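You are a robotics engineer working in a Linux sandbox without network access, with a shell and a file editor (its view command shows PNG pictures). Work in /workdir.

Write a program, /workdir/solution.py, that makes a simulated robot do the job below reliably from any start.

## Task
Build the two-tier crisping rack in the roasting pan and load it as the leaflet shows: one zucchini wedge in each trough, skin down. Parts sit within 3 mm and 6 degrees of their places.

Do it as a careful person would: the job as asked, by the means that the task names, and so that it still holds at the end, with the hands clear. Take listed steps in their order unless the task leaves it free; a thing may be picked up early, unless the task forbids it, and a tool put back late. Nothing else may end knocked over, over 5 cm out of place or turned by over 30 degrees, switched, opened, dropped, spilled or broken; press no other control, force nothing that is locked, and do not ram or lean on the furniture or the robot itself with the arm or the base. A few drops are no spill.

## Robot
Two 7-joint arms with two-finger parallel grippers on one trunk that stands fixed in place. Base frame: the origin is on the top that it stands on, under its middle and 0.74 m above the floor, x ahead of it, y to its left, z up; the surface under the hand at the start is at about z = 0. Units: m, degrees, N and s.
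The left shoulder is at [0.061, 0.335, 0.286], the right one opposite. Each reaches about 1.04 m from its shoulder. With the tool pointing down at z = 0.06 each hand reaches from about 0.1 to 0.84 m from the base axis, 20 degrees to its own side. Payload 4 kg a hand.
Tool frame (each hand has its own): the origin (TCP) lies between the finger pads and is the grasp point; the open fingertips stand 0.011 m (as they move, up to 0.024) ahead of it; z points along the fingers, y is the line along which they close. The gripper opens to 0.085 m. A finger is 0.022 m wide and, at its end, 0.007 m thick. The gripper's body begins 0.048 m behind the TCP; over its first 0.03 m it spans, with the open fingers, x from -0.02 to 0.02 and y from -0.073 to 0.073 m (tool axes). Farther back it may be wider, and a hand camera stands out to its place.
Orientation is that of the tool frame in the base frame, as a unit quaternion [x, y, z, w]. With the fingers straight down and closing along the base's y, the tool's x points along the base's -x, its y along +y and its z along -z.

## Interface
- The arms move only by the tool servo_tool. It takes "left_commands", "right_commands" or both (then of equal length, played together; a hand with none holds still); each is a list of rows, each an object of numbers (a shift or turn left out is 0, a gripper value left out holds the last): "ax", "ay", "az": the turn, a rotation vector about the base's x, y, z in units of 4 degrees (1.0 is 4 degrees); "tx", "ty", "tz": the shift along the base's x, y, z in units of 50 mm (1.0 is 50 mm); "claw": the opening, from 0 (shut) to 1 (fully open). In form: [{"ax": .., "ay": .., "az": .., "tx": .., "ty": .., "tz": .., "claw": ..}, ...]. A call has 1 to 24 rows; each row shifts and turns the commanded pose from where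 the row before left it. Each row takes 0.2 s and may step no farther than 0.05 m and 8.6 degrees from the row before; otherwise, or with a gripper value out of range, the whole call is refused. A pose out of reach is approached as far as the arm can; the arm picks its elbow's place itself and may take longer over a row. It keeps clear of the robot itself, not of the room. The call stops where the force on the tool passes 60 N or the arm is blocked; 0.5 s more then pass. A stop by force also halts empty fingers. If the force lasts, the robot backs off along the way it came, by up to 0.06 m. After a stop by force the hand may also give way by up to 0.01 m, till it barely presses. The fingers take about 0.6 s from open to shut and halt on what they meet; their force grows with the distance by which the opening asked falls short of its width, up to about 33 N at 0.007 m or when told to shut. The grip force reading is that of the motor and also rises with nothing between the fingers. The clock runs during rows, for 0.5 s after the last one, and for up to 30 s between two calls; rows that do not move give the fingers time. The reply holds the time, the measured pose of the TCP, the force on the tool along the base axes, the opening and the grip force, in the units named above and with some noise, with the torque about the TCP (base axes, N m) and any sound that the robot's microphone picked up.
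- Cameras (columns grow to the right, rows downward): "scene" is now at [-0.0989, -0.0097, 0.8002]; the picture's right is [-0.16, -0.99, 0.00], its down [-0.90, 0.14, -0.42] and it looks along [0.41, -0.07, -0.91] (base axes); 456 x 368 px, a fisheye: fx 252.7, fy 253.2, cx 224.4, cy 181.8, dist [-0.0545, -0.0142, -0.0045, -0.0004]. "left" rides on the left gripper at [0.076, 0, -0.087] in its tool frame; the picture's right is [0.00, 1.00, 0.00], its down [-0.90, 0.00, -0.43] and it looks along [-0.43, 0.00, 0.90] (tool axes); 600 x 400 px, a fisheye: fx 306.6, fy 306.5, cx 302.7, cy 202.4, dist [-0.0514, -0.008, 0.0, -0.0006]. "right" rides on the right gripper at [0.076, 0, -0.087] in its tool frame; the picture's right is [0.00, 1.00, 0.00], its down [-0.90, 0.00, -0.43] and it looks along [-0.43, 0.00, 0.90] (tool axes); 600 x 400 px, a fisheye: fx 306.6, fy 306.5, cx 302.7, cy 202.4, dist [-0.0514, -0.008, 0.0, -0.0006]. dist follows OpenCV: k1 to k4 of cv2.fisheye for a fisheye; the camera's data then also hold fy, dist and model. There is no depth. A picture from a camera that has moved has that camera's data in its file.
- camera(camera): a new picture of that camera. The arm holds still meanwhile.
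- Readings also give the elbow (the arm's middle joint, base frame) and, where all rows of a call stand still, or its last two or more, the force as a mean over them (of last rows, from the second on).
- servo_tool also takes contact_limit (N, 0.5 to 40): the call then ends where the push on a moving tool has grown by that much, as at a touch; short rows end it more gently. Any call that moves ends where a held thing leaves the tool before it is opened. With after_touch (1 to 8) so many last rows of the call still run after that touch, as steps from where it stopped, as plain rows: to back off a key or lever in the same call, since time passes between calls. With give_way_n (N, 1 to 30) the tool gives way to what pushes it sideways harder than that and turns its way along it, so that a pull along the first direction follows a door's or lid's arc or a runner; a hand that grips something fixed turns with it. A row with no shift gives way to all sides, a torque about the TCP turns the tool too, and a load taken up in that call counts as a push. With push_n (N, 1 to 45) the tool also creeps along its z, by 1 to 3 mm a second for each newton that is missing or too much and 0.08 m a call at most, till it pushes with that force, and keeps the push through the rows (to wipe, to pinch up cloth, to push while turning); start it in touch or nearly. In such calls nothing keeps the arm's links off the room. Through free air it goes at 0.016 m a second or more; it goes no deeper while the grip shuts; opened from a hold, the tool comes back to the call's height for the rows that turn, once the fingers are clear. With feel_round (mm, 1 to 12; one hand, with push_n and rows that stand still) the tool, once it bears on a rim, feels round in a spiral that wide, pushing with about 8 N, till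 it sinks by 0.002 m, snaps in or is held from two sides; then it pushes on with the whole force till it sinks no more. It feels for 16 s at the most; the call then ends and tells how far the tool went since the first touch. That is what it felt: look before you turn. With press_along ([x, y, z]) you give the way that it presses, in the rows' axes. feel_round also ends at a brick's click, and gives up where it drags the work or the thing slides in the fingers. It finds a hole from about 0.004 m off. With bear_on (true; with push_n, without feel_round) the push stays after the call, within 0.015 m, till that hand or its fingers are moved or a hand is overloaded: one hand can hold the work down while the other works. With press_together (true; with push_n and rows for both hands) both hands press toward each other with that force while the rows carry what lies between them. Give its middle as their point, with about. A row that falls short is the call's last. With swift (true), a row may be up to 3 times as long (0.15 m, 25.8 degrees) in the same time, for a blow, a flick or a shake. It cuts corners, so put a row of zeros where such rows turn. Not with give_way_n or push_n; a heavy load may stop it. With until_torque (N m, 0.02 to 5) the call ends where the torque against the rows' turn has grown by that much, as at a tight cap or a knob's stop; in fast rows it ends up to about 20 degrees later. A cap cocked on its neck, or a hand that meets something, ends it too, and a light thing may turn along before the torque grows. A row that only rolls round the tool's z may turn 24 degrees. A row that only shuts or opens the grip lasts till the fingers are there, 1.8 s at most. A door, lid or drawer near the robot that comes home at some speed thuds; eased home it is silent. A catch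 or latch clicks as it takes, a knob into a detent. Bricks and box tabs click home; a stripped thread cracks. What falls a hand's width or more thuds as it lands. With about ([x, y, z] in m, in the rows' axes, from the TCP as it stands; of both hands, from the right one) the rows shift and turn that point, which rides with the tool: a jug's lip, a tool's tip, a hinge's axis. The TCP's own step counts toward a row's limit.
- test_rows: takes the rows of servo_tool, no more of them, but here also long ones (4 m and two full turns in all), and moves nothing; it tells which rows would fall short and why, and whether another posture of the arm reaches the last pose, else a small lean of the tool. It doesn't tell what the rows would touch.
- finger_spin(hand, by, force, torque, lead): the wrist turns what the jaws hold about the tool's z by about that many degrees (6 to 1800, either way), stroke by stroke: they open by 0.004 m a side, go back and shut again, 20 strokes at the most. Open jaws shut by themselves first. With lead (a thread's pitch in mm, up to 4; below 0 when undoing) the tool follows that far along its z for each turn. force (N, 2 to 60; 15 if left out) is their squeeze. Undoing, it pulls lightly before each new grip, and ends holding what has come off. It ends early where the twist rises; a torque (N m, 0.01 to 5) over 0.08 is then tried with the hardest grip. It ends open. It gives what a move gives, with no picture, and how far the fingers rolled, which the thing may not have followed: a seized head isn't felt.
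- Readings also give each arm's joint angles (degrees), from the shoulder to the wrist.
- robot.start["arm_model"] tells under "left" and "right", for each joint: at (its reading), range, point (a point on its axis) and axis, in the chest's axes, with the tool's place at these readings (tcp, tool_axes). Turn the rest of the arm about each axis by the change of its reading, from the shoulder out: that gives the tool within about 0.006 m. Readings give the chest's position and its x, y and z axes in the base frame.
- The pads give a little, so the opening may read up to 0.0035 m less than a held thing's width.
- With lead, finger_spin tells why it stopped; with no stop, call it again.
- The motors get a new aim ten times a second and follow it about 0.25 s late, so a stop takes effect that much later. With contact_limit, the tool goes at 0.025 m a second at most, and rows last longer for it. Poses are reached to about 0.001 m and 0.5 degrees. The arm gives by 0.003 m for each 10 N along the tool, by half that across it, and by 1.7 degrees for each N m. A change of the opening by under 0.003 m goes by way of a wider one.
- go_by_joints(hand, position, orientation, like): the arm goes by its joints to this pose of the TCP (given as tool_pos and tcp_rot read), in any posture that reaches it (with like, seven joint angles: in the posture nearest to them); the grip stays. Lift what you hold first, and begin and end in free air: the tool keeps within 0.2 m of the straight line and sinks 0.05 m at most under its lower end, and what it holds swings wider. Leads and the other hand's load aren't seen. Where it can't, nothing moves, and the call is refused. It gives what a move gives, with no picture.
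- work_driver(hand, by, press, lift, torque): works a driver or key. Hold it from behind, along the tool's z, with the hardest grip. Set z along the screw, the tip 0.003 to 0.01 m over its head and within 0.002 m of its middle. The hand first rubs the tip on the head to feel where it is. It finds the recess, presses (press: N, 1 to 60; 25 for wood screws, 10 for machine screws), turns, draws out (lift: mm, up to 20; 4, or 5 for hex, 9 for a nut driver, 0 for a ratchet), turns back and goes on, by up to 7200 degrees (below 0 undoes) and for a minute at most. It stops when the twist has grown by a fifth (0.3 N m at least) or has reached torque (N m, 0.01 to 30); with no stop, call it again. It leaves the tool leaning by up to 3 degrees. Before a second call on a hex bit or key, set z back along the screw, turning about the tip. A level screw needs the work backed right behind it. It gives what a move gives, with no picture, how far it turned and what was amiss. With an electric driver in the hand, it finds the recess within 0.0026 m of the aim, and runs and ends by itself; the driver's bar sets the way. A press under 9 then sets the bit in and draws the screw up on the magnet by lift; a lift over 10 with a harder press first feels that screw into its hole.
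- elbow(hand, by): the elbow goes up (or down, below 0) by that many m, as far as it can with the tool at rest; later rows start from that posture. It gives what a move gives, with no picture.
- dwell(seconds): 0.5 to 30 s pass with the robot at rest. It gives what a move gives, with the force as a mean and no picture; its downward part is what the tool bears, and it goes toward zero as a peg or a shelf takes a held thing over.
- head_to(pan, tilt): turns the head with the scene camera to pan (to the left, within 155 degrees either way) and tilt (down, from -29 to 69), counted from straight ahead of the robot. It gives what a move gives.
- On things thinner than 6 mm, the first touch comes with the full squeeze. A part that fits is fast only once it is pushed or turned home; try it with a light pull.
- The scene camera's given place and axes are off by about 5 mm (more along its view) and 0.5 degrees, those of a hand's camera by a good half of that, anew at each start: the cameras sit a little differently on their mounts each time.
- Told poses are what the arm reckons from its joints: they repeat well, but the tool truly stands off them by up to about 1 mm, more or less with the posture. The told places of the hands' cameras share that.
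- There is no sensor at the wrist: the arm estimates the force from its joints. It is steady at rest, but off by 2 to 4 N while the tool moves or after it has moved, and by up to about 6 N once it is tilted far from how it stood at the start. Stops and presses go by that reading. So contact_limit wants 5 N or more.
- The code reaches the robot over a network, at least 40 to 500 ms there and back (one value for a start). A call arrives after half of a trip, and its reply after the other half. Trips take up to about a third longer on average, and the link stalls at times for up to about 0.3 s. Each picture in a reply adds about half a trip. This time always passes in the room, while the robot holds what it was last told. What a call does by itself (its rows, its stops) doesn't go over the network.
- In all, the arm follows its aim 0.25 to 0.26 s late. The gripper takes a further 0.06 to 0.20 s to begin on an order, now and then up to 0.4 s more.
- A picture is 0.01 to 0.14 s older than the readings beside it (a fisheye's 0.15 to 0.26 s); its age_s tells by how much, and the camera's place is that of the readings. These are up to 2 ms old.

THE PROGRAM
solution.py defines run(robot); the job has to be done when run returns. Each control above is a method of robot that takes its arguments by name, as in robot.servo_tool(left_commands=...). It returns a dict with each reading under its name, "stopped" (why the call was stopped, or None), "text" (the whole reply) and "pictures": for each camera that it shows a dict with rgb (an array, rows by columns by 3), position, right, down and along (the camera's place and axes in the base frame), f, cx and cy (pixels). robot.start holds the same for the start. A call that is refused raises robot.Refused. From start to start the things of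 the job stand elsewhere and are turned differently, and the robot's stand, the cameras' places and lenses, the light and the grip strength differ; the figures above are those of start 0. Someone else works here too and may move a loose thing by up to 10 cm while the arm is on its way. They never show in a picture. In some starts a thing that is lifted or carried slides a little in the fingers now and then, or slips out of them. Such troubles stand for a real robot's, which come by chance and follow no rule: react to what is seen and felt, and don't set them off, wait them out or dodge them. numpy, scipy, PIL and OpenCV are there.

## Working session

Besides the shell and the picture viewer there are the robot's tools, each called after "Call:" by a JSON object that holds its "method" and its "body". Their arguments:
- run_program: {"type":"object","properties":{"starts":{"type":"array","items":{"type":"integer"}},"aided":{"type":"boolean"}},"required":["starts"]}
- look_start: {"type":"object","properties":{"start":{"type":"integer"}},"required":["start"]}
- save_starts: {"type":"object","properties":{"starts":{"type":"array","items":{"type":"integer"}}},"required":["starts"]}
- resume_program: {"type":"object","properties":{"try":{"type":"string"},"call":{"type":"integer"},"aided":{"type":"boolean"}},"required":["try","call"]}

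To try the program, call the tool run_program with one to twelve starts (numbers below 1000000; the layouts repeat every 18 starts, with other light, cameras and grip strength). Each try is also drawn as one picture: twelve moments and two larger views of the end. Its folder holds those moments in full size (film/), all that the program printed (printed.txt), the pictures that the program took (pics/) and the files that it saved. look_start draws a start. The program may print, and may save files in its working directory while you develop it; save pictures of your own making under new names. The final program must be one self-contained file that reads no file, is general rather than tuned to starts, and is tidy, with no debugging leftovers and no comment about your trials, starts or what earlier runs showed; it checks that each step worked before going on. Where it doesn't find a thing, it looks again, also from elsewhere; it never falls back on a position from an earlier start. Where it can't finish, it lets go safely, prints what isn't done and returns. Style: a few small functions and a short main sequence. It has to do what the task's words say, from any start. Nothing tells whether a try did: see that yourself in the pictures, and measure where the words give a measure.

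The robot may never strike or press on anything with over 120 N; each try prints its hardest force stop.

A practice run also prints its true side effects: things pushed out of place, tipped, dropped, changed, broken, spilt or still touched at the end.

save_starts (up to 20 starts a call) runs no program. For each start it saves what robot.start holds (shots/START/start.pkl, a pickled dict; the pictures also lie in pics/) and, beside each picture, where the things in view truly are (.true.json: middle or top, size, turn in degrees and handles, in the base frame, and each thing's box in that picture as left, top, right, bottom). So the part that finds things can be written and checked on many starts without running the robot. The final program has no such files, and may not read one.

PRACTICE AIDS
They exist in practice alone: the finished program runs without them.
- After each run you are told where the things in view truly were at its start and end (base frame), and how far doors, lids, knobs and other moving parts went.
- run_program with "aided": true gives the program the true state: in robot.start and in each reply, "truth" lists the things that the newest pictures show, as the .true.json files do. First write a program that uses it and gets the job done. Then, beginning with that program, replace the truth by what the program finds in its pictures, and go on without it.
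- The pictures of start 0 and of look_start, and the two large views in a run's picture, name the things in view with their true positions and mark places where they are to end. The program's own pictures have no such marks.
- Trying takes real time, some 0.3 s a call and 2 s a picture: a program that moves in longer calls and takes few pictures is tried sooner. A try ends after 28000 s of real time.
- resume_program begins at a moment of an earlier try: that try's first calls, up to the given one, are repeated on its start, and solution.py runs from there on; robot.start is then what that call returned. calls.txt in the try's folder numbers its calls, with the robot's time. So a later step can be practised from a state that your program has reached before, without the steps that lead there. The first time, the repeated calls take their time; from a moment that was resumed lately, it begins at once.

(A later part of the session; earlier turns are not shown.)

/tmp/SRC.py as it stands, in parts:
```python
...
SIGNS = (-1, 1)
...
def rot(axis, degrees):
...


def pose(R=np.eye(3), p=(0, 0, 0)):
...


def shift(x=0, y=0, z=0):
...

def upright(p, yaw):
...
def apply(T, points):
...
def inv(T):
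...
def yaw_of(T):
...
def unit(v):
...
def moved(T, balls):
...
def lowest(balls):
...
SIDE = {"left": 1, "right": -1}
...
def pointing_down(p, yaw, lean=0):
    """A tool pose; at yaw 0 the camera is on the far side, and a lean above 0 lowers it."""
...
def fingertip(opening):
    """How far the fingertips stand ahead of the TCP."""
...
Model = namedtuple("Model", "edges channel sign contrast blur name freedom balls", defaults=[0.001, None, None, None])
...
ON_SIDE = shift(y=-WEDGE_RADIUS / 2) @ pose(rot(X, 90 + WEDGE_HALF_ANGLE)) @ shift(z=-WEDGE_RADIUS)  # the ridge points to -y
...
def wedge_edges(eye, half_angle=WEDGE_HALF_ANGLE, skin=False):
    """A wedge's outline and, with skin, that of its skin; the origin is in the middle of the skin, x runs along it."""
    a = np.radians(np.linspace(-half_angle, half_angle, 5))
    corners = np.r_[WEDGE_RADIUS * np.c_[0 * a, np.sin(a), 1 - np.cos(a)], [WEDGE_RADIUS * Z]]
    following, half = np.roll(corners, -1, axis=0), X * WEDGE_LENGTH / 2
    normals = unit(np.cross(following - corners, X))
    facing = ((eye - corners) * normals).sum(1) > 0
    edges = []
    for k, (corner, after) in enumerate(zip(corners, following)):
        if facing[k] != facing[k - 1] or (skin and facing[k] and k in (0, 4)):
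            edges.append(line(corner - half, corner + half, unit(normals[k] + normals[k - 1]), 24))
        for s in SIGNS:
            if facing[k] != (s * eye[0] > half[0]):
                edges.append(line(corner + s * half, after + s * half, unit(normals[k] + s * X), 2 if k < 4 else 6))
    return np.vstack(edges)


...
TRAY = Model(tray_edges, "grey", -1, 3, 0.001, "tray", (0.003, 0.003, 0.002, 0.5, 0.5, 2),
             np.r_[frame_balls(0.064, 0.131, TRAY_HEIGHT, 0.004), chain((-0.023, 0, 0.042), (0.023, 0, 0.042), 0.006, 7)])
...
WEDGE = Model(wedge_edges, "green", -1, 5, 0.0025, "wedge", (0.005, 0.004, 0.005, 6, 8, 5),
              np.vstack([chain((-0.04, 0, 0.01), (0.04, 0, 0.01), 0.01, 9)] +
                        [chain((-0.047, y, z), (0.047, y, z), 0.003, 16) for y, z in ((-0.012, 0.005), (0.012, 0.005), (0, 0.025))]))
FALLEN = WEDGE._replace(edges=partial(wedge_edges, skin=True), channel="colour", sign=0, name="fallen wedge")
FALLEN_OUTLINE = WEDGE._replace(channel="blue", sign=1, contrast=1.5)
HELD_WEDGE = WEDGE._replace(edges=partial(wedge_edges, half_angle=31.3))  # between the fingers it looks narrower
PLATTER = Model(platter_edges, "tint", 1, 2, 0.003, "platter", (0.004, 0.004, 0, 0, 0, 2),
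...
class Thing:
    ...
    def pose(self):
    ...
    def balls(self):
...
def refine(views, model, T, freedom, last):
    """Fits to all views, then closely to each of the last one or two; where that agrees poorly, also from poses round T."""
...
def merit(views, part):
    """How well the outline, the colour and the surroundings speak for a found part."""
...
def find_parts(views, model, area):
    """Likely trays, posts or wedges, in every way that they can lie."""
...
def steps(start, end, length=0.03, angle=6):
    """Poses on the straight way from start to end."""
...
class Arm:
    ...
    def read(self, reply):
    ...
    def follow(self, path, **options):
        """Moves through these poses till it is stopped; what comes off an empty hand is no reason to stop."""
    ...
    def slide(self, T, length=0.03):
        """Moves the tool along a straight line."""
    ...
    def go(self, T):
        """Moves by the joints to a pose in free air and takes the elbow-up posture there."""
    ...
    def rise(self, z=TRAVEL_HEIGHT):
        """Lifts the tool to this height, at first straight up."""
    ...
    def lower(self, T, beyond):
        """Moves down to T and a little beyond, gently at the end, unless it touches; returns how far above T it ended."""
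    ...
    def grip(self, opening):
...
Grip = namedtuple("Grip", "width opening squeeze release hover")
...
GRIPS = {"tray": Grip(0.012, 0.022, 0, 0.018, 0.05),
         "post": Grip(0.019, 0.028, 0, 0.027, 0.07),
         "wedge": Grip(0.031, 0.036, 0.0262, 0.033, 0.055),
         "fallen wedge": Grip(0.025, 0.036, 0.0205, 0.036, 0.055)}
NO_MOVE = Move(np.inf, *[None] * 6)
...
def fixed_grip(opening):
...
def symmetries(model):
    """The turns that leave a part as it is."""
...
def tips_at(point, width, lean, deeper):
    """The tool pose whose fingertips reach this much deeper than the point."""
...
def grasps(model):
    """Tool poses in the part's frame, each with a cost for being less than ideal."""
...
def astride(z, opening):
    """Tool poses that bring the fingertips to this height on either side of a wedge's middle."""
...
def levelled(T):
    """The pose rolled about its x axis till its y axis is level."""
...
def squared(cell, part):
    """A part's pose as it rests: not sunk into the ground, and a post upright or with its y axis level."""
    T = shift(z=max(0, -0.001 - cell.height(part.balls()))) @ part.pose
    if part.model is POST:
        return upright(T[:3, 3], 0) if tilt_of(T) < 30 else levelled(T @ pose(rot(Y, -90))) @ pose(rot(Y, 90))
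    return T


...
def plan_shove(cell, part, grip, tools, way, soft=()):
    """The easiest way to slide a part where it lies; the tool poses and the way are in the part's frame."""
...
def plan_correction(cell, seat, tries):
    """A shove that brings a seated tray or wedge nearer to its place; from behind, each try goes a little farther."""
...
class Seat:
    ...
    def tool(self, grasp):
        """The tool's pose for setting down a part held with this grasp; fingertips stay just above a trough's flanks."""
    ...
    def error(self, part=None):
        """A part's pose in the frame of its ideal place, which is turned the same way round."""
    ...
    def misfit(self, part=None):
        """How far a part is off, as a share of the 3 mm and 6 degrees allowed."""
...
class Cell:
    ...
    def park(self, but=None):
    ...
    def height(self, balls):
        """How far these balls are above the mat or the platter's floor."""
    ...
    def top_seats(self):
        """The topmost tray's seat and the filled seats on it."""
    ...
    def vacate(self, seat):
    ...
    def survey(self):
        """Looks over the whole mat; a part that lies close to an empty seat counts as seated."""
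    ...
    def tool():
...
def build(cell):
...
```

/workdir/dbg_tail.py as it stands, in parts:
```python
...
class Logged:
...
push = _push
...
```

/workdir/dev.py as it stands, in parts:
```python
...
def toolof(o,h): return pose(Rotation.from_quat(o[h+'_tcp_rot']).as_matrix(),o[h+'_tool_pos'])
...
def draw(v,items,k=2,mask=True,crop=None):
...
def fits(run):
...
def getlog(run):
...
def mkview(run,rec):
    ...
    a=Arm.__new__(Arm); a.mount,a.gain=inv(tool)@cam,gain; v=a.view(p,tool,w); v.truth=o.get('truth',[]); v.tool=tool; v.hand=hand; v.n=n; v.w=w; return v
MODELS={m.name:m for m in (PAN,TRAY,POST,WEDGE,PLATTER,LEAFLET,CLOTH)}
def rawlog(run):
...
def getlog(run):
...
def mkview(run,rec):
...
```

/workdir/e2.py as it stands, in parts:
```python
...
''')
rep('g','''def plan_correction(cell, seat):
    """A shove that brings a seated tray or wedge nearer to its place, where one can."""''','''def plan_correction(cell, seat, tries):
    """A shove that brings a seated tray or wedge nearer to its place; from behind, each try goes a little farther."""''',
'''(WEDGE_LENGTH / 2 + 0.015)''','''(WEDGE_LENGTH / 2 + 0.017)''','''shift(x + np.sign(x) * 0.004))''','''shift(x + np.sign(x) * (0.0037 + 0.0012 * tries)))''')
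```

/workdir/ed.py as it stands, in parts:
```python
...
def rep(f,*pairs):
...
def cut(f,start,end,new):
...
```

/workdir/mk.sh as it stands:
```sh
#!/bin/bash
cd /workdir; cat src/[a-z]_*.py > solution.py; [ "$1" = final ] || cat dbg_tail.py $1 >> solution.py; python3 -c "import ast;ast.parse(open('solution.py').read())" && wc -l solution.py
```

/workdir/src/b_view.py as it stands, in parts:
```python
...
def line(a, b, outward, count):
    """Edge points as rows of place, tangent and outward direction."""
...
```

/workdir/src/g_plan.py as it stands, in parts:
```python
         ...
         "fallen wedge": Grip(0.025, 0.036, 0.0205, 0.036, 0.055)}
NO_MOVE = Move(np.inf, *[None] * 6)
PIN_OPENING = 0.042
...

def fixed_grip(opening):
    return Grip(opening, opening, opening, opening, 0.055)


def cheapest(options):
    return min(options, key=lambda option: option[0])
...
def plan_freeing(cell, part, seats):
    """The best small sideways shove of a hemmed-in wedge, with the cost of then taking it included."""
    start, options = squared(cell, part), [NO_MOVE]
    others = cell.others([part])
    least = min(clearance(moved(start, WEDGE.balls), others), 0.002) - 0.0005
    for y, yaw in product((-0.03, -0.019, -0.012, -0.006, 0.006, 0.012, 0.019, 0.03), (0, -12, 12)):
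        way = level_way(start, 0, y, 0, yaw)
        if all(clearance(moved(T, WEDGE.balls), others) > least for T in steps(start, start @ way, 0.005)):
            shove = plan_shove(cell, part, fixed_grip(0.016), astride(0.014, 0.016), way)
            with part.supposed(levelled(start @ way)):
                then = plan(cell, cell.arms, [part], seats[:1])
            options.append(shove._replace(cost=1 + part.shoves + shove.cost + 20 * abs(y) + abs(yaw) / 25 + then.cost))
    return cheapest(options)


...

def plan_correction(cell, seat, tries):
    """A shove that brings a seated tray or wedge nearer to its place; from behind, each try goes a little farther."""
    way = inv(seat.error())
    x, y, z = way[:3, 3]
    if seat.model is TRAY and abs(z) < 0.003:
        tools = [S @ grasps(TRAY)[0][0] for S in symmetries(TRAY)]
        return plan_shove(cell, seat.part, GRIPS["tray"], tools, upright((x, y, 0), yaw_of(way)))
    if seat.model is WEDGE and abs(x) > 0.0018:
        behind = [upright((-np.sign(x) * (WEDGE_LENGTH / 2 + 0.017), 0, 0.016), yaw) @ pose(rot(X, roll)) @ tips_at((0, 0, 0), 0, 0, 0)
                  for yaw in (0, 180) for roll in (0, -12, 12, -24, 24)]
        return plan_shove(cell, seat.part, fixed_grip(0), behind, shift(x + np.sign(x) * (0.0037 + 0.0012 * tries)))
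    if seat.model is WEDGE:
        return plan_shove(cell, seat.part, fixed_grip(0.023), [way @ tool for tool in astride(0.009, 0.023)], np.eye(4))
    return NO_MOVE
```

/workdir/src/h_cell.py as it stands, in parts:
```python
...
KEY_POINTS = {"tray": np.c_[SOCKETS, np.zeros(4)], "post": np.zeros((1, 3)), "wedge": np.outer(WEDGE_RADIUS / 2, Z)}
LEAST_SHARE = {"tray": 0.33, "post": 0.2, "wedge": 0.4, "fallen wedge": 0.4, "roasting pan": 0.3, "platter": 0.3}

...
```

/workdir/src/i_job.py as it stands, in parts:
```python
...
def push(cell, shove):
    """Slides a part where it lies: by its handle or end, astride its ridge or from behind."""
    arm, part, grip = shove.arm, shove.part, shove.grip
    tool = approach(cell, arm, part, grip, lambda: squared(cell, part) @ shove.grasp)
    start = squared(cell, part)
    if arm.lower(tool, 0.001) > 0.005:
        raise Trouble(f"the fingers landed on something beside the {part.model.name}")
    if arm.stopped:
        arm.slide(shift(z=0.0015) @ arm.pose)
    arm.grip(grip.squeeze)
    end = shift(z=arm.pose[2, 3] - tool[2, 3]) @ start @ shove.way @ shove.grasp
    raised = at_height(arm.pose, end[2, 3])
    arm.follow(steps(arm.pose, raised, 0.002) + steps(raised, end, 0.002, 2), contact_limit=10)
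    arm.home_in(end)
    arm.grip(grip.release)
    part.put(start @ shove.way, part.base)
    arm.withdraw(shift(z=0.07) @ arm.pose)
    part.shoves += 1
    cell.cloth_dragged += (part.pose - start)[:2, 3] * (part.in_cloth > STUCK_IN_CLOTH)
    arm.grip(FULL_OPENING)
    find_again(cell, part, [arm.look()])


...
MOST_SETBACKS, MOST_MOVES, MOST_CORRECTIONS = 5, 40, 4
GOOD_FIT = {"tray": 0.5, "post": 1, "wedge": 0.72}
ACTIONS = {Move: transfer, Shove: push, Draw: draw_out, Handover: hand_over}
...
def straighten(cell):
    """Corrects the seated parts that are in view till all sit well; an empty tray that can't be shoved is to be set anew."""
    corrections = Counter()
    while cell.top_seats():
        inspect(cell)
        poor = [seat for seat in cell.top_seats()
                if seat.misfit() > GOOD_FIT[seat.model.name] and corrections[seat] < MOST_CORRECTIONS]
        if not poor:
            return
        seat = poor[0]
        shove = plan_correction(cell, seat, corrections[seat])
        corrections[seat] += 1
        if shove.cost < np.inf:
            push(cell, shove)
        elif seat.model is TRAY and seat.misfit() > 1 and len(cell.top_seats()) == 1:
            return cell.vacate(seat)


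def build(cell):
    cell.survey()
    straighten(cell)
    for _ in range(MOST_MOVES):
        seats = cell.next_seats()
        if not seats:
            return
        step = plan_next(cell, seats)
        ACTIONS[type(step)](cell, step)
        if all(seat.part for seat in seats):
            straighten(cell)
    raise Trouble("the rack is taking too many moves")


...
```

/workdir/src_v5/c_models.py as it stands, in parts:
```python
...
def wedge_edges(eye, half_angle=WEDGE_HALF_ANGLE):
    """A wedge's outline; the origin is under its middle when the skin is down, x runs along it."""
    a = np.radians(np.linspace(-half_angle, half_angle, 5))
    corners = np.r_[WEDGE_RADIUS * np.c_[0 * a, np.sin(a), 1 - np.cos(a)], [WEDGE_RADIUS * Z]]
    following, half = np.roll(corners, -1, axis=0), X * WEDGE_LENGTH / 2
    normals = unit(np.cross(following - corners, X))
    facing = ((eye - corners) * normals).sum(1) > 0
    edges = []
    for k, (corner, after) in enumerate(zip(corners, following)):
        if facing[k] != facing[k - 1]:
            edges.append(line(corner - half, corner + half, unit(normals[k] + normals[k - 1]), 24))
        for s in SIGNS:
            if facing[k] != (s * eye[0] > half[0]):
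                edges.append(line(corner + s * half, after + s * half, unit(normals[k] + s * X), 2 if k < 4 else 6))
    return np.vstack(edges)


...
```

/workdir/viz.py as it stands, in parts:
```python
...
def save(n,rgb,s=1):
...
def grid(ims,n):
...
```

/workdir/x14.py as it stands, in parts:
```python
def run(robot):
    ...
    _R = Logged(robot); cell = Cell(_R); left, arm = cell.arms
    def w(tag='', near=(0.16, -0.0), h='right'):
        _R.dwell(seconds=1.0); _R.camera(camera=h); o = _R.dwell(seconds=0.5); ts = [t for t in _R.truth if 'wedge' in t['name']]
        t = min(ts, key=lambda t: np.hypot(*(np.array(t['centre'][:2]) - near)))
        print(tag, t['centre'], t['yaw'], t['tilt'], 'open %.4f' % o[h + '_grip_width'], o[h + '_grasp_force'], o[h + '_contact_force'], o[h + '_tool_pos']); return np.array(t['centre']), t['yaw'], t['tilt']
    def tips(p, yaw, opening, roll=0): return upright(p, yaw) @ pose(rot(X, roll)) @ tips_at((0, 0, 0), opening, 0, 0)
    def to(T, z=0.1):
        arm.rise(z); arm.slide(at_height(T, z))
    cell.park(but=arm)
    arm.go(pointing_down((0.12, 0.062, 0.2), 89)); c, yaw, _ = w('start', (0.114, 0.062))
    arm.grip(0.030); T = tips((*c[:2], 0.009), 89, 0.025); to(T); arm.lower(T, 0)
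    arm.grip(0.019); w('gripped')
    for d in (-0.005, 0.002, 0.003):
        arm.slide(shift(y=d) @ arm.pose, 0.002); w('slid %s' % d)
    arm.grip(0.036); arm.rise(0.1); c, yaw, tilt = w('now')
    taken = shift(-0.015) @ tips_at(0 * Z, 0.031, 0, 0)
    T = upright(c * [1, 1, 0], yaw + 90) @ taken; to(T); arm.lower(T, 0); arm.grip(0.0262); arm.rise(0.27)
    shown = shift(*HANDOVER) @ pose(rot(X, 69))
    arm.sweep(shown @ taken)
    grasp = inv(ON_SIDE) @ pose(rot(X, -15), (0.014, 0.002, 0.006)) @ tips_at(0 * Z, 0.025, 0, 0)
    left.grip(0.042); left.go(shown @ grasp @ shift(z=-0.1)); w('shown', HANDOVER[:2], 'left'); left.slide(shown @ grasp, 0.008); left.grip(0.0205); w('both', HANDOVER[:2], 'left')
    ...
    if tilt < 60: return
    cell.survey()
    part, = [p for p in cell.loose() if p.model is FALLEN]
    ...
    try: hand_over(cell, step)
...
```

Call:
{"method": "run_program", "body": {"starts": [9], "aided": true}}

```text
start 9: the program ran to its end; ended at 225 s after 134 calls; force stops 0; side effects: ck wedge3 is still touched; picture: runs/046_start9/film.png
truly, at the start (base frame, m): roasting pan middle [0.336, -0.032, 0.012], turned -87.0 degrees; trough tray middle [0.28, -0.35, 0.036], turned -90.0 degrees; zucchini wedge middle [0.259, 0.32, 0.028], turned -131.0 degrees; zucchini wedge middle [0.143, 0.238, 0.015], turned 169.0 degrees; zucchini wedge middle [0.318, 0.199, 0.028], turned 43.0 degrees; zucchini wedge middle [0.114, 0.062, 0.015], turned -1.0 degrees; trough tray middle [0.418, -0.35, 0.036], turned -90.0 degrees; zucchini wedge middle [0.269, 0.436, 0.017], turned 17.0 degrees; zucchini wedge middle [0.492, 0.318, 0.022], turned -67.0 degrees; zucchini wedge middle [0.472, 0.208, 0.015], turned 6.0 degrees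; zucchini wedge middle [0.408, 0.432, 0.015], turned -134.0 degrees; rack post middle [0.485, -0.133, 0.037], turned -10.0 degrees; rack post middle [0.477, -0.171, 0.037], turned 9.0 degrees; rack post middle [0.141, -0.185, 0.037], turned 64.0 degrees; rack post middle [0.208, -0.17, 0.037], turned 151.0 degrees; leaflet middle [0.613, -0.018, 0.133], turned -91.0 degrees
truly, at the end (base frame, m): roasting pan middle [0.336, -0.032, 0.012], turned -87.0 degrees; trough tray middle [0.28, -0.35, 0.036], turned -90.0 degrees; zucchini wedge middle [0.259, 0.32, 0.028], turned -131.0 degrees; zucchini wedge middle [0.143, 0.238, 0.015], turned 169.0 degrees; zucchini wedge middle [0.318, 0.199, 0.028], turned 43.0 degrees; zucchini wedge middle [0.146, -0.033, 0.008], turned 30.0 degrees; trough tray middle [0.418, -0.35, 0.036], turned -90.0 degrees; zucchini wedge middle [0.269, 0.436, 0.017], turned 17.0 degrees; zucchini wedge middle [0.492, 0.318, 0.022], turned -67.0 degrees; zucchini wedge middle [0.472, 0.208, 0.015], turned 6.0 degrees; zucchini wedge middle [0.408, 0.432, 0.015], turned -134.0 degrees; rack post middle [0.141, -0.185, 0.037], turned 64.0 degrees; rack post middle [0.208, -0.17, 0.037], turned 151.0 degrees; carrier cover middle [0.375, 0.83, 0.053], turned -90.0 degrees; orange t-shirt middle [0.282, 0.536, 0.031], its own corners (two of the hem, then the upper outer ends) [[0.361, 0.54, 0.001], [0.289, 0.532, 0.001], [0.232, 0.634, 0.001], [0.338, 0.459, 0.001]], the middle of its top edge [0.197, 0.559, 0.006], 21% lying open; horseradish pot middle [0.24, 0.81, 0.021], turned -90.0 degrees
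start [0.114, 0.062, 0.015] -1.0 0 open 0.0852 0.0 [-1.0, -1.6, 2.6] [0.1201, 0.062, 0.2004]
gripped [0.113, 0.062, 0.015] -1.0 0 open 0.0212 4.9 [1.2, -0.7, 1.7] [0.1135, 0.0629, 0.0344]
slid -0.005 [0.113, 0.057, 0.015] -1.0 0 open 0.0204 3.3 [0.4, 1.5, 4.6] [0.1136, 0.0578, 0.0346]
slid 0.002 [0.113, 0.058, 0.015] -1.0 0 open 0.0204 3.3 [0.3, -0.8, 4.8] [0.1137, 0.0586, 0.0346]
slid 0.003 [0.113, 0.061, 0.014] -1.0 0 open 0.0200 2.7 [1.6, -1.3, 5.6] [0.1137, 0.0617, 0.035]
now [0.113, 0.061, 0.015] -1.0 0 open 0.0356 0.0 [0.3, -1.2, 1.0] [0.1135, 0.063, 0.1004]
shown [0.379, -0.012, 0.276] -90.0 70 open 0.0416 0.0 [-0.2, -0.2, 0.4] [0.3945, 0.1029, 0.3171]
both [0.379, -0.012, 0.276] -90.0 69 open 0.0244 14.5 [-0.2, -1.3, 1.0] [0.3935, 0.0104, 0.2793]
side grip [0.379, -0.012, 0.275] -90.0 69 open 0.0244 14.7 [-0.3, 0.0, 0.6] [0.3935, 0.0104, 0.2792]
carried [0.149, -0.031, 0.18] 30.0 123 open 0.0244 14.3 [-0.4, -0.7, 0.1] [0.1647, -0.0379, 0.1997]
laid [0.148, -0.032, 0.008] 30.0 123 open 0.0408 0.1 [-1.3, 1.2, -0.3] [0.1642, -0.0382, 0.1005]
0.8613207346166059 right 119
the fallen wedge slipped in the fingers
end [0.146, -0.033, 0.008] 30.0 123 open 0.0848 0.1 [0.8, 0.1, -1.1] [0.27, 0.6876, 0.3298]
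[ 0.15460286 -0.02932748  0.02144739]
```

```bash
cd /workdir && tail -12 runs/046_start9/notes.txt | cut -c1-200; python3 - <<'E'
from dev import *
L=getlog('046')
for i in range(119,len(L)):
    n,kw,o=L[i]; print(i,n,o.get('right_tool_pos'),o.get('right_grip_width'),o.get('right_grasp_force'),o.get('right_contact_force'),o.get('stopped'),[(t['centre'],t['tilt']) for t in o.get('truth',[]) if 'wedge' in t['name'] and t['centre'][1]<0])
MODELS['fallen wedge']=FALLEN
ims=[]
for f in fits('046'):
    if f['name']=='fallen wedge':
        v=mkview('046',f['views'][-1]); ims.append(draw(v,[(FALLEN,f['after'])],k=1,mask=False)); print(apply(f['after'],Z*0.0145),np.degrees(np.arccos(f['after'][2,2])))
save('a',grid(ims,2))
E
sed -i 's/(PAN,TRAY,POST,WEDGE,PLATTER,LEAFLET,CLOTH)/(PAN,TRAY,POST,WEDGE,FALLEN,PLATTER,LEAFLET,CLOTH)/' dev.py
```

```text
 11    26   lower gap 1.1  xy [0.5, 0.7] [0.6, -0.6, 0.7]
 12    27   grip 0.019 -> 0.0212 4.5
 35    56   lower gap -0.4  xy [0.2, -0.4] [-1.0, -1.4, 1.7]
 36    57   grip 0.026 -> 0.0304 12.9
 46    80   grip 0.021 -> 0.0244 13.9
 62   109   lower gap -0.3  xy [0.3, -0.6] [-1.1, -0.3, 1.1]
119   190 found ro0.00 pl0.53 le0.76 tr0.73 tr0.70 we0.97 we0.95 we0.92 we0.90 we0.88 we0.84 faL0.79 weS47_0.76 po0.66 po0.62 po0.60 po0.54 cl0.00
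123   210   fit fallen wedge  1 0.72 OK [0.4, -0.3, -1.7] [15.5, -0.9, 1.0] err [3.7, 1.9, -3.4] tilt 45/123
127   215   fit fallen wedge  2 0.82 OK [1.1, 9.7, 0.5] [4.5, -1.5, -2.1] err [-1.6, -1.8, 2.4] tilt 40/123
130   221   lower gap -1.6  xy [-0.3, 0.1] [0.4, -1.6, 1.4]
131   222   grip 0.021 -> 0.0220 2.7
131   222 TROUBLE the fallen wedge slipped in the fingers
119 camera None None None None None [([0.148, -0.032, 0.008], 123)]
120 go_by_joints [0.1841, -0.0246, 0.2298] 0.0848 0.1 [0.9, -1.6, 1.7] None [([0.148, -0.032, 0.008], 123)]
121 servo_tool [0.1844, -0.0247, 0.2299] 0.0848 0.1 [0.2, -1.7, 1.7] None [([0.148, -0.032, 0.008], 123)]
122 dwell [0.1844, -0.0247, 0.2299] 0.0848 0.1 [0.6, -1.9, 1.7] None [([0.148, -0.032, 0.008], 123)]
123 camera None None None None None [([0.148, -0.032, 0.008], 123)]
124 servo_tool [0.1844, -0.0247, 0.2299] 0.0364 0.0 [0.2, -1.9, 1.4] None [([0.148, -0.032, 0.008], 123)]
125 servo_tool [0.1626, -0.0392, 0.0891] 0.0364 0.1 [-1.1, -1.4, 1.3] None [([0.148, -0.032, 0.008], 123)]
126 dwell [0.1629, -0.0389, 0.0896] 0.0364 0.1 [-0.5, -1.3, 0.8] None [([0.148, -0.032, 0.008], 123)]
127 camera None None None None None [([0.148, -0.032, 0.008], 123)]
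128 servo_tool [0.1572, -0.0449, 0.084] 0.0364 0.0 [0.9, -1.3, -0.2] None [([0.148, -0.032, 0.008], 123)]
129 servo_tool [0.1559, -0.0449, 0.0418] 0.0364 0.0 [-0.1, -1.5, 2.3] None [([0.148, -0.032, 0.008], 123)]
130 servo_tool [0.1563, -0.0445, 0.0328] 0.0364 0.0 [0.4, -1.6, 1.4] None [([0.148, -0.032, 0.008], 123)]
131 servo_tool [0.1563, -0.0445, 0.033] 0.022 2.7 [0.2, -1.4, 1.8] None [([0.146, -0.033, 0.008], 123)]
132 dwell [0.1563, -0.0446, 0.033] 0.022 3.0 [0.1, -1.5, 2.0] None [([0.146, -0.033, 0.008], 123)]
133 camera None None None None None [([0.146, -0.033, 0.008], 123)]
134 dwell [0.1563, -0.0446, 0.033] 0.022 3.5 [0.2, -1.7, 1.9] None [([0.146, -0.033, 0.008], 123)]
[ 0.1517 -0.0301  0.0046] 135.36003434470214
[ 0.1464 -0.0338  0.0104] 139.82125967661506
```

View /workdir/v/a.png

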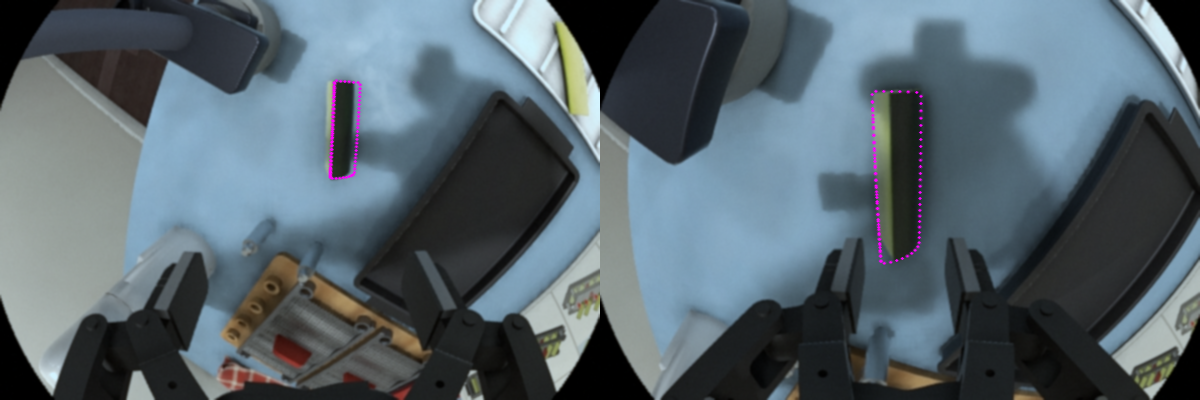

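```bash
cd /workdir && cat > e8.py <<'E'
from ed import *
rep('c','''        if facing[k] != facing[k - 1] or (skin and facing[k] and k in (0, 4)):
            edges.append(line(corner - half, corner + half, unit(normals[k] + normals[k - 1]), 24))
''','''        if facing[k] != facing[k - 1]:
            edges.append(line(corner - half, corner + half, unit(normals[k] + normals[k - 1]), 24))
        elif skin and facing[k] and k in (0, 4):
            edges.append(line(corner - half, corner + half, unit(corners[2] - corner), 24))
''','''FALLEN = WEDGE._replace(edges=partial(wedge_edges, skin=True), channel="colour", sign=0, name="fallen wedge")
FALLEN_OUTLINE = WEDGE._replace(channel="blue", sign=1, contrast=1.5)
''','''FALLEN = Model(partial(wedge_edges, skin=True), "cold", 1, 3, 0.0025, "fallen wedge", (0.005, 0.003, 0.003, 0.7, 3, 3), WEDGE.balls)
FALLEN_OUTLINE = WEDGE._replace(channel="blue", sign=1, contrast=1.5)
''')
rep('g','''    T = shift(z=max(0, -0.001 - cell.height(part.balls()))) @ part.pose
''','''    height = cell.height(part.balls())
    if part.model is FALLEN:
        return shift(z=-height * (height < 0.005)) @ levelled(part.pose @ inv(ON_SIDE)) @ ON_SIDE
    T = shift(z=max(0, -0.001 - height)) @ part.pose
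''','Grip(0.025, 0.036, 0.0205, 0.036, 0.055)','Grip(0.0245, 0.036, 0.02, 0.036, 0.055)')
E
python3 e8.py; cat > t83.py <<'E'
from dev import *
print('ball low',lowest(moved(ON_SIDE,WEDGE.balls)))
sv=[f for f in fits('046') if f['name']=='survey'][0]
V=[mkview('046',r) for r in sv['views']]; area=[(0.03,sv['edges'][0]+0.02),(0.6,sv['edges'][1]-0.02)]
def show(tag,T,s): print(tag,apply(T,Z*0.0145).round(4),round(yaw_of(T)),round(np.degrees(np.arccos(T[2,2]))),'%.2f'%s)
P=[p for p in find_parts(V,WEDGE,area) if p.model is FALLEN]
P=sorted(P,key=lambda p:-merit(V,p))
for p in P[:3]: show('survey',p.pose,merit(V,p))
T=P[0].pose; ims=[]
for f in fits('046'):
    if f['name']=='fallen wedge':
        W=[mkview('046',r) for r in f['views']]; T,s=refine(W,FALLEN,T,FALLEN.freedom,1); show('close',T,s); ims.append(draw(W[-1],[(FALLEN,T)],k=2,mask=False,crop=(T[:3,3],110)))
for n in (1128,1234,1314,1376):
  sv=[f for f in fits('041') if f['name']=='survey' and f['n']==n][0]
  V=[mkview('041',r) for r in sv['views']]; area=[(0.03,sv['edges'][0]+0.02),(0.6,sv['edges'][1]-0.02)]
  P=sorted([p for p in find_parts(V,WEDGE,area) if p.model is FALLEN],key=lambda p:-merit(V,p))
  for p in P[:4]: show(n,p.pose,merit(V,p))
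save('a',grid(ims,2))
E
python3 t83.py
```

```text
ball low -0.0008684948957170787
survey [ 0.148  -0.032   0.0064] -60 122 0.69
survey [0.1458 0.2378 0.0084] 79 121 -0.10
survey [0.4926 0.3145 0.019 ] 23 122 -0.10
close [ 0.1487 -0.0321  0.0058] -59 122 0.76
close [ 0.1488 -0.033   0.0043] -60 122 0.51
1128 [0.4388 0.876  0.0078] -149 122 0.67
1128 [0.4386 0.8756 0.0083] -149 122 0.67
1128 [0.2479 0.496  0.0074] -159 122 0.59
1128 [ 0.3411 -0.267   0.0062] 11 122 -0.10
1234 [0.4382 0.8757 0.0079] -149 122 0.74
1234 [0.4384 0.8762 0.0075] -150 122 0.74
1234 [0.2474 0.496  0.0083] -159 121 0.60
1234 [ 0.3363 -0.2639  0.0108] 5 122 -0.10
1314 [0.4385 0.8758 0.0078] -149 122 0.70
1314 [0.4384 0.8754 0.0082] -149 122 0.68
1314 [0.2473 0.4966 0.0072] -159 121 0.48
1314 [ 0.3373 -0.2628  0.0156] 7 122 -0.10
1376 [0.4384 0.8756 0.0085] -149 122 0.77
1376 [0.4385 0.876  0.008 ] -149 122 0.76
1376 [0.2474 0.4959 0.0078] -159 122 0.60
1376 [ 0.3364 -0.2652  0.0082] 5 122 -0.10
```

View /workdir/v/a.png

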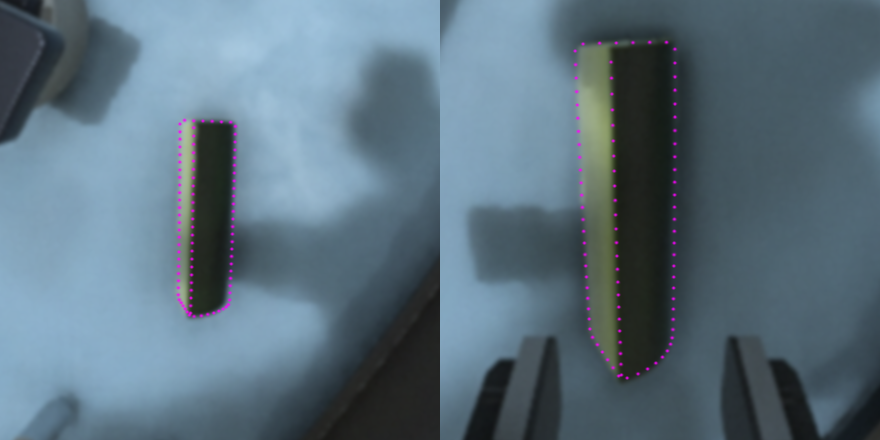

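```bash
cd /workdir && cat > e9.py <<'E'
from ed import *
rep('c','"cold", 1, 3, 0.0025, "fallen wedge"','"cold", 1, 2.5, 0.0025, "fallen wedge"')
rep('h','"fallen wedge": 0.4','"fallen wedge": 0.3')
rep('g','''    height = cell.height(part.balls())
    if part.model is FALLEN:
        return shift(z=-height * (height < 0.005)) @ levelled(part.pose @ inv(ON_SIDE)) @ ON_SIDE
    T = shift(z=max(0, -0.001 - height)) @ part.pose
''','''    sunk = -0.001 - cell.height(part.balls())
    if part.model is FALLEN:
        return shift(z=sunk * (sunk > -0.005)) @ levelled(part.pose @ inv(ON_SIDE)) @ ON_SIDE
    T = shift(z=max(0, sunk)) @ part.pose
''','''NO_MOVE = ''','''RIDGE_GRIP = Grip(0.021, 0.027, 0.019, 0.027, 0.055)
LOOSE_GRIP = Grip(0.016, 0.016, 0.016, 0.016, 0.055)
NO_MOVE = ''','''def fixed_grip(opening):
    return Grip(opening, opening, opening, opening, 0.055)


''','','fixed_grip(0.016), astride(0.014, 0.016)','LOOSE_GRIP, astride(0.014, LOOSE_GRIP.width)')
cut('g','def plan_correction(',None,'''def plan_correction(cell, seat):
    """A shove that brings a seated tray or wedge to its place; the fingers centre a wedge as they close on its ridge."""
    way = inv(seat.error())
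    x, y, z = way[:3, 3]
    if seat.model is TRAY and abs(z) < 0.003:
        tools = [S @ grasps(TRAY)[0][0] for S in symmetries(TRAY)]
        return plan_shove(cell, seat.part, GRIPS["tray"], tools, upright((x, y, 0), yaw_of(way)))
    if seat.model is WEDGE:
        return plan_shove(cell, seat.part, RIDGE_GRIP, [shift(-x) @ way @ T for T in astride(0.009, RIDGE_GRIP.width)], shift(x))
    return NO_MOVE
''')
rep('i','by its handle or end, astride its ridge or from behind','by its handle, its ridge or its end',
'''    end = shift(z=arm.pose[2, 3] - tool[2, 3]) @ start @ shove.way @ shove.grasp
''','''    end = start @ shove.way @ inv(start) @ arm.pose
''','"wedge": 0.72}','"wedge": 0.62}','"tray": 0.5,','"tray": 0.55,')
cut('i','        if not poor:\n','def build(','''        if not poor:
            return
        for seat in poor[:1] if poor[0].model is TRAY else poor:
            shove = plan_correction(cell, seat)
            corrections[seat] += 1
            if shove.cost < np.inf:
                push(cell, shove)
            elif seat.model is TRAY and seat.misfit() > 1 and len(cell.top_seats()) == 1:
                return cell.vacate(seat)


''')
E
python3 e9.py; python3 - <<'E'
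s=open('/workdir/x14.py').read()
a=s.index("    cell.park(but=arm)"); b=s.index("    cell.survey()")
open('/workdir/x15.py','w').write(s[:a]+s[b:])
E
./mk.sh x15.py; grep -n "grip 0\|lower" runs/046_start9/notes.txt | head; sed -n 60,72p runs/046_start9/calls.txt | cut -c1-120
```

```text
1796 solution.py
1:  8    19   grip 0.030 -> 0.0296 0.0
2: 11    26   lower gap 1.1  xy [0.5, 0.7] [0.6, -0.6, 0.7]
3: 12    27   grip 0.019 -> 0.0212 4.5
4: 35    56   lower gap -0.4  xy [0.2, -0.4] [-1.0, -1.4, 1.7]
5: 36    57   grip 0.026 -> 0.0304 12.9
6: 46    80   grip 0.021 -> 0.0244 13.9
7: 62   109   lower gap -0.3  xy [0.3, -0.6] [-1.1, -0.3, 1.1]
11:130   221   lower gap -1.6  xy [-0.3, 0.1] [0.4, -1.6, 1.4]
12:131   222   grip 0.021 -> 0.0220 2.7
60 104.9 s servo_tool
61 106.9 s servo_tool
62 108.8 s servo_tool
63 110.1 s servo_tool
64 112.0 s servo_tool
65 113.7 s dwell
66 113.8 s camera
67 115.1 s dwell
68 117.6 s servo_tool
69 119.0 s servo_tool
70 126.2 s go_by_joints
71 127.4 s dwell
72 127.6 s camera
```

Call:
{"method": "resume_program", "body": {"try": "046_start9", "call": 67, "aided": true}}

```text
start 9: the program ran to its end; ended at 231 s after 72 calls; force stops 0; side effects: none; picture: runs/047_start9/film.png
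truly, at the start (base frame, m): roasting pan middle [0.336, -0.032, 0.012], turned -87.0 degrees; trough tray middle [0.28, -0.35, 0.036], turned -90.0 degrees; zucchini wedge middle [0.259, 0.32, 0.028], turned -131.0 degrees; zucchini wedge middle [0.143, 0.238, 0.015], turned 169.0 degrees; zucchini wedge middle [0.318, 0.199, 0.028], turned 43.0 degrees; zucchini wedge middle [0.114, 0.062, 0.015], turned -1.0 degrees; trough tray middle [0.418, -0.35, 0.036], turned -90.0 degrees; zucchini wedge middle [0.269, 0.436, 0.017], turned 17.0 degrees; zucchini wedge middle [0.492, 0.318, 0.022], turned -67.0 degrees; zucchini wedge middle [0.472, 0.208, 0.015], turned 6.0 degrees; zucchini wedge middle [0.408, 0.432, 0.015], turned -134.0 degrees; rack post middle [0.485, -0.133, 0.037], turned -10.0 degrees; rack post middle [0.477, -0.171, 0.037], turned 9.0 degrees; rack post middle [0.141, -0.185, 0.037], turned 64.0 degrees; rack post middle [0.208, -0.17, 0.037], turned 151.0 degrees; leaflet middle [0.613, -0.018, 0.133], turned -91.0 degrees
truly, at the end (base frame, m): roasting pan middle [0.336, -0.032, 0.012], turned -87.0 degrees; trough tray middle [0.28, -0.35, 0.036], turned -90.0 degrees; zucchini wedge middle [0.259, 0.32, 0.028], turned -131.0 degrees; zucchini wedge middle [0.143, 0.238, 0.015], turned 169.0 degrees; zucchini wedge middle [0.318, 0.199, 0.028], turned 43.0 degrees; zucchini wedge middle [0.133, -0.02, 0.008], turned 9.0 degrees; trough tray middle [0.418, -0.35, 0.036], turned -90.0 degrees; zucchini wedge middle [0.269, 0.436, 0.017], turned 17.0 degrees; zucchini wedge middle [0.492, 0.318, 0.022], turned -67.0 degrees; zucchini wedge middle [0.472, 0.208, 0.015], turned 6.0 degrees; zucchini wedge middle [0.408, 0.432, 0.015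], turned -134.0 degrees; rack post middle [0.485, -0.133, 0.037], turned -10.0 degrees; rack post middle [0.477, -0.171, 0.037], turned 9.0 degrees; rack post middle [0.141, -0.185, 0.037], turned 64.0 degrees; rack post middle [0.208, -0.17, 0.037], turned 151.0 degrees; carrier cover middle [0.375, 0.83, 0.053], turned -90.0 degrees
0.7768757833227167 right 54
the right hand did not get there: stopped in row 8 (right hand): the held thing left the tool; the commanded pose is now the measured one
end [0.133, -0.02, 0.008] 9.0 123 open 0.0848 0.1 [0.4, 0.8, -1.5] [0.2703, 0.6883, 0.33]
[ 0.15948743 -0.02705332  0.15147979]
```

```bash
cd /workdir; cat runs/047*/notes.txt | cut -c1-200
```

```text
 54   191 found ro0.00 pl0.53 le0.80 tr0.73 tr0.70 we0.97 we0.95 we0.93 we0.92 we0.92 we0.85 weS44_0.76 faL0.65 po0.71 po0.65 po0.57 po0.56 cl0.00
 58   213   fit fallen wedge  1 0.72 OK [0.6, -1.4, 0.3] [-0.1, 0.8, -0.9] err [1.2, -0.8, -2.8] tilt 58/123
 62   218   fit fallen wedge  2 0.62 OK [0.1, -0.0, 0.7] [-0.1, 0.2, 0.7] err [0.8, -1.2, -3.1] tilt 58/123
 65   223   lower gap -1.2  xy [-0.5, 0.6] [0.3, -1.9, 2.0]
 66   225   grip 0.020 -> 0.0240 13.7
 67   228 STOP servo_tool stopped in row 8 (right hand): the held thing left the tool; the commanded pose is now the measured one
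 67   228 TROUBLE the right hand did not get there: stopped in row 8 (right hand): the held thing left the tool; the commanded pose is now the measured one
```

```bash
cd /workdir && python3 - <<'E'
from dev import *
L=getlog('047')
for i in range(63,len(L)):
    n,kw,o=L[i]; print(i,n,len(kw.get('right_commands',[])),o.get('right_tool_pos'),o.get('right_grip_width'),o.get('right_grasp_force'),o.get('right_contact_force'),[(t['centre'],t['yaw'],t['tilt']) for t in o.get('truth',[]) if 'wedge' in t['name'] and t['centre'][1]<0.02])
T=toolof(L[66][2],'right'); print(T); 
F=upright((0.148,-0.032,0),-60)@shift(y=0.0022)
tips=apply(inv(F)@T,[(0,s*0.012,fingertip(0.024)) for s in SIGNS]); print(tips+(0,0.0145,0))
print([round(r['tz']*50) for r in L[67][1]['right_commands']]); print(L[67][2]['text'][:600])
L=getlog('046')
for i in (46,47,62,63): print(i,L[i][0],L[i][2].get('left_tool_pos'),[(t['centre'],t['yaw'],t['tilt']) for t in L[i][2].get('truth',[]) if 'wedge' in t['name'] and t['centre'][1]<0.02])
T=toolof(L[62][2],'left'); print(apply(inv(F)@T,[(0,s*0.012,fingertip(0.024)) for s in SIGNS])+(0,0.0145,0))
E
```

```text
63 servo_tool 1 [0.1513, -0.0162, 0.0794] 0.0364 0.1 [0.2, -1.1, 1.8] [([0.148, -0.032, 0.008], 30.0, 123)]
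64 servo_tool 9 [0.1512, -0.0165, 0.0352] 0.0364 0.0 [-0.7, -0.1, 1.1] [([0.148, -0.032, 0.008], 30.0, 123)]
65 servo_tool 6 [0.1503, -0.0154, 0.0282] 0.0364 0.0 [0.3, -1.9, 2.0] [([0.148, -0.032, 0.008], 30.0, 123)]
66 servo_tool 2 [0.1501, -0.0156, 0.0282] 0.024 13.7 [0.4, -1.9, 2.1] [([0.148, -0.033, 0.008], 30.0, 123)]
67 servo_tool 8 [0.1502, -0.0154, 0.1641] 0.0196 0.1 [-0.1, -0.8, 1.6] [([0.133, -0.02, 0.008], 9.0, 123)]
68 dwell 0 [0.1502, -0.0154, 0.1641] 0.0196 0.1 [0.0, -0.9, 1.2] [([0.133, -0.02, 0.008], 9.0, 123)]
69 camera 0 None None None None [([0.133, -0.02, 0.008], 9.0, 123)]
70 dwell 0 [0.1502, -0.0154, 0.1641] 0.0196 0.1 [-0.1, -0.8, 1.0] [([0.133, -0.02, 0.008], 9.0, 123)]
[[-0.5031  0.8338 -0.2274  0.1501]
 [ 0.8642  0.4873 -0.1254 -0.0156]
 [ 0.0063 -0.2596 -0.9657  0.0282]
 [ 0.      0.      0.      1.    ]]
[[-0.0132  0.0045  0.008 ]
 [-0.0133  0.0276  0.0018]]
[10, 10, 10, 10, 10, 29, 29, 29]
t: 228.1
left_tool_pos: [0.2703, 0.6883, 0.33]
left_tcp_rot: [1.0, 0.002, 0.0, 0.0]
left_contact_force: [0.6, 0.2, -1.4]
left_ft_torque: [-0.07, 0.14, 0.07]
left_grip_width: 0.0848
left_grasp_force: 0.1
left_joint angles: [-58.0, 14.5, 2.5, 85.3, -0.7, 80.2, 60.3]
left_elbow: [0.1108, 0.4219, 0.693]
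right_tool_pos: [0.1502, -0.0154, 0.1641]
right_tcp_rot: [0.496, 0.859, -0.113, -0.065]
right_contact_force: [-0.1, -0.8, 1.6]
right_ft_torque: [0.45, -0.17, 0.01]
right_grip_width: 0.0196
right_grasp_force: 0.1
right_joint angles: [64.2, 22.1, -1.9, 110.6, -9.3, 59.9, 59.6]
right_elbow: [0.1338, -
46 servo_tool [0.3934, 0.0104, 0.2793] [([0.379, -0.012, 0.276], -90.0, 69)]
47 dwell [0.3934, 0.0104, 0.2793] [([0.379, -0.012, 0.276], -90.0, 69)]
62 servo_tool [0.1644, -0.0386, 0.029] [([0.148, -0.032, 0.009], 29.0, 122)]
63 servo_tool [0.1641, -0.0386, 0.0287] [([0.148, -0.032, 0.008], 30.0, 123)]
[[0.014  0.0284 0.0025]
 [0.014  0.0053 0.0089]]
```

```bash
cd /workdir && cat > x16.py <<'E'

def run(robot):
    global _R
    _R = Logged(robot); left, arm = [Arm(_R, h) for h in SIDE]; h = 'right'
    def w(tag='', near=(0.15, -0.03), wait=0.5):
        o = _R.dwell(seconds=wait); ts = [t for t in o['truth'] if 'wedge' in t['name']]
        if not ts or min(np.hypot(*(np.array(t['centre'][:2]) - near)) for t in ts) > 0.1:
            _R.camera(camera=h); ts = [t for t in _R.truth if 'wedge' in t['name']]
        t = min(ts, key=lambda t: np.hypot(*(np.array(t['centre'][:2]) - near)))
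        print(tag, t['centre'], t['yaw'], t['tilt'], 'open %.4f' % o[h + '_grip_width'], o[h + '_grasp_force'], o[h + '_tool_pos'][2]); return np.array(t['centre']), t['yaw'], t['tilt']
    left.rise(); left.go(pointing_down((0.27, 0.6, 0.33), 0))
    first = True
    for roll, z, sq, x in ((15, 0.005, 0.02, -0.014), (22, 0.008, 0.019, -0.014), (15, 0.005, 0.017, -0.014), (15, 0.005, 0.02, 0), (8, 0.003, 0.022, -0.014)):
        grasp = pose(rot(X, -roll), (x, 0.002, z)) @ pose(rot(Z, 180)) @ tips_at(0 * Z, 0.0245, 0, 0)
        if first: arm.go(pointing_down((0.15, -0.03, 0.2), 120)); first = False
        c, yaw, tilt = w('now')
        if tilt < 60 or abs(yaw - 30) > 50: return
        T = upright(c * [1, 1, 0], yaw - 90) @ shift(y=0.0022) @ grasp
        arm.grip(0.038); arm.slide(shift(z=0.05) @ T); arm.lower(T, 0); arm.grip(sq); w('gripped %s %s %s' % (roll, sq, x))
        for dz, step, wait in ((0.005, 0.002, 3), (0.015, 0.01, 3), (0.03, 0.03, 3)):
            arm.follow(steps(arm.pose, shift(z=dz) @ arm.pose, step)); c, _, _ = w('  up', wait=wait)
            if c[2] < 0.01: break
        arm.slide(shift(z=0.01) @ T); arm.lower(T, 0); arm.grip(0.04); arm.rise(0.1)
E
./mk.sh x16.py
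```

```text
1802 solution.py
```

Call:
{"method": "resume_program", "body": {"try": "046_start9", "call": 67, "aided": true}}

```text
start 9: the program ran to its end; ended at 291 s after 95 calls; force stops 0; side effects: none; picture: runs/048_start9/film.png
truly, at the start (base frame, m): roasting pan middle [0.336, -0.032, 0.012], turned -87.0 degrees; trough tray middle [0.28, -0.35, 0.036], turned -90.0 degrees; zucchini wedge middle [0.259, 0.32, 0.028], turned -131.0 degrees; zucchini wedge middle [0.143, 0.238, 0.015], turned 169.0 degrees; zucchini wedge middle [0.318, 0.199, 0.028], turned 43.0 degrees; zucchini wedge middle [0.114, 0.062, 0.015], turned -1.0 degrees; trough tray middle [0.418, -0.35, 0.036], turned -90.0 degrees; zucchini wedge middle [0.269, 0.436, 0.017], turned 17.0 degrees; zucchini wedge middle [0.492, 0.318, 0.022], turned -67.0 degrees; zucchini wedge middle [0.472, 0.208, 0.015], turned 6.0 degrees; zucchini wedge middle [0.408, 0.432, 0.015], turned -134.0 degrees; rack post middle [0.485, -0.133, 0.037], turned -10.0 degrees; rack post middle [0.477, -0.171, 0.037], turned 9.0 degrees; rack post middle [0.141, -0.185, 0.037], turned 64.0 degrees; rack post middle [0.208, -0.17, 0.037], turned 151.0 degrees; leaflet middle [0.613, -0.018, 0.133], turned -91.0 degrees
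truly, at the end (base frame, m): roasting pan middle [0.336, -0.032, 0.012], turned -87.0 degrees; trough tray middle [0.28, -0.35, 0.036], turned -90.0 degrees; zucchini wedge middle [0.259, 0.32, 0.028], turned -131.0 degrees; zucchini wedge middle [0.143, 0.238, 0.015], turned 169.0 degrees; zucchini wedge middle [0.318, 0.199, 0.028], turned 43.0 degrees; zucchini wedge middle [0.145, -0.032, 0.008], turned 30.0 degrees; trough tray middle [0.418, -0.35, 0.036], turned -90.0 degrees; zucchini wedge middle [0.269, 0.436, 0.017], turned 17.0 degrees; zucchini wedge middle [0.492, 0.318, 0.022], turned -67.0 degrees; zucchini wedge middle [0.472, 0.208, 0.015], turned 6.0 degrees; zucchini wedge middle [0.408, 0.432, 0.015], turned -134.0 degrees; rack post middle [0.477, -0.171, 0.037], turned 9.0 degrees; rack post middle [0.141, -0.185, 0.037], turned 64.0 degrees; rack post middle [0.208, -0.17, 0.037], turned 151.0 degrees; orange t-shirt middle [0.282, 0.536, 0.031], its own corners (two of the hem, then the upper outer ends) [[0.361, 0.54, 0.001], [0.289, 0.532, 0.001], [0.232, 0.634, 0.001], [0.338, 0.459, 0.001]], the middle of its top edge [0.197, 0.559, 0.006], 21% lying open; draining platter middle [0.319, 0.267, 0.008], turned -90.0 degrees
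now [0.148, -0.032, 0.008] 30.0 123 open 0.0448 0.0 0.2003
gripped 15 0.02 -0.014 [0.148, -0.032, 0.008] 30.0 123 open 0.0244 15.3 0.0276
  up [0.147, -0.033, 0.013] 30.0 123 open 0.0244 15.2 0.033
  up [0.147, -0.033, 0.028] 30.0 123 open 0.0244 14.6 0.0479
  up [0.147, -0.033, 0.058] 30.0 123 open 0.0244 15.1 0.0781
now [0.147, -0.031, 0.008] 30.0 123 open 0.0404 0.0 0.1
gripped 22 0.019 -0.014 [0.146, -0.032, 0.008] 29.0 122 open 0.0228 12.4 0.0307
  up [0.146, -0.032, 0.012] 29.0 118 open 0.0220 10.5 0.035
  up [0.146, -0.033, 0.027] 29.0 118 open 0.0220 10.2 0.0501
  up [0.146, -0.032, 0.057] 30.0 118 open 0.0220 10.4 0.0801
now [0.147, -0.032, 0.008] 30.0 123 open 0.0404 0.1 0.1001
gripped 15 0.017 -0.014 [0.147, -0.033, 0.008] 30.0 123 open 0.0236 25.4 0.0284
  up [0.147, -0.033, 0.013] 30.0 123 open 0.0236 25.3 0.0329
  up [0.147, -0.033, 0.028] 30.0 123 open 0.0236 25.4 0.0482
  up [0.147, -0.033, 0.058] 30.0 123 open 0.0236 25.8 0.0782
now [0.147, -0.033, 0.008] 30.0 123 open 0.0408 0.1 0.1004
gripped 15 0.02 0 [0.146, -0.033, 0.008] 30.0 123 open 0.0240 13.5 0.0284
  up [0.146, -0.033, 0.013] 30.0 123 open 0.0240 12.6 0.033
  up [0.146, -0.033, 0.028] 30.0 123 open 0.0240 12.8 0.0487
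  up [0.146, -0.033, 0.058] 30.0 123 open 0.0240 12.7 0.0784
now [0.146, -0.032, 0.008] 30.0 123 open 0.0400 0.1 0.0998
gripped 8 0.022 -0.014 [0.146, -0.032, 0.008] 30.0 123 open 0.0252 11.6 0.0268
  up [0.146, -0.032, 0.013] 30.0 123 open 0.0252 11.3 0.0319
  up [0.146, -0.032, 0.028] 30.0 123 open 0.0252 11.1 0.0471
  up [0.146, -0.032, 0.058] 30.0 123 open 0.0252 10.6 0.0771
```

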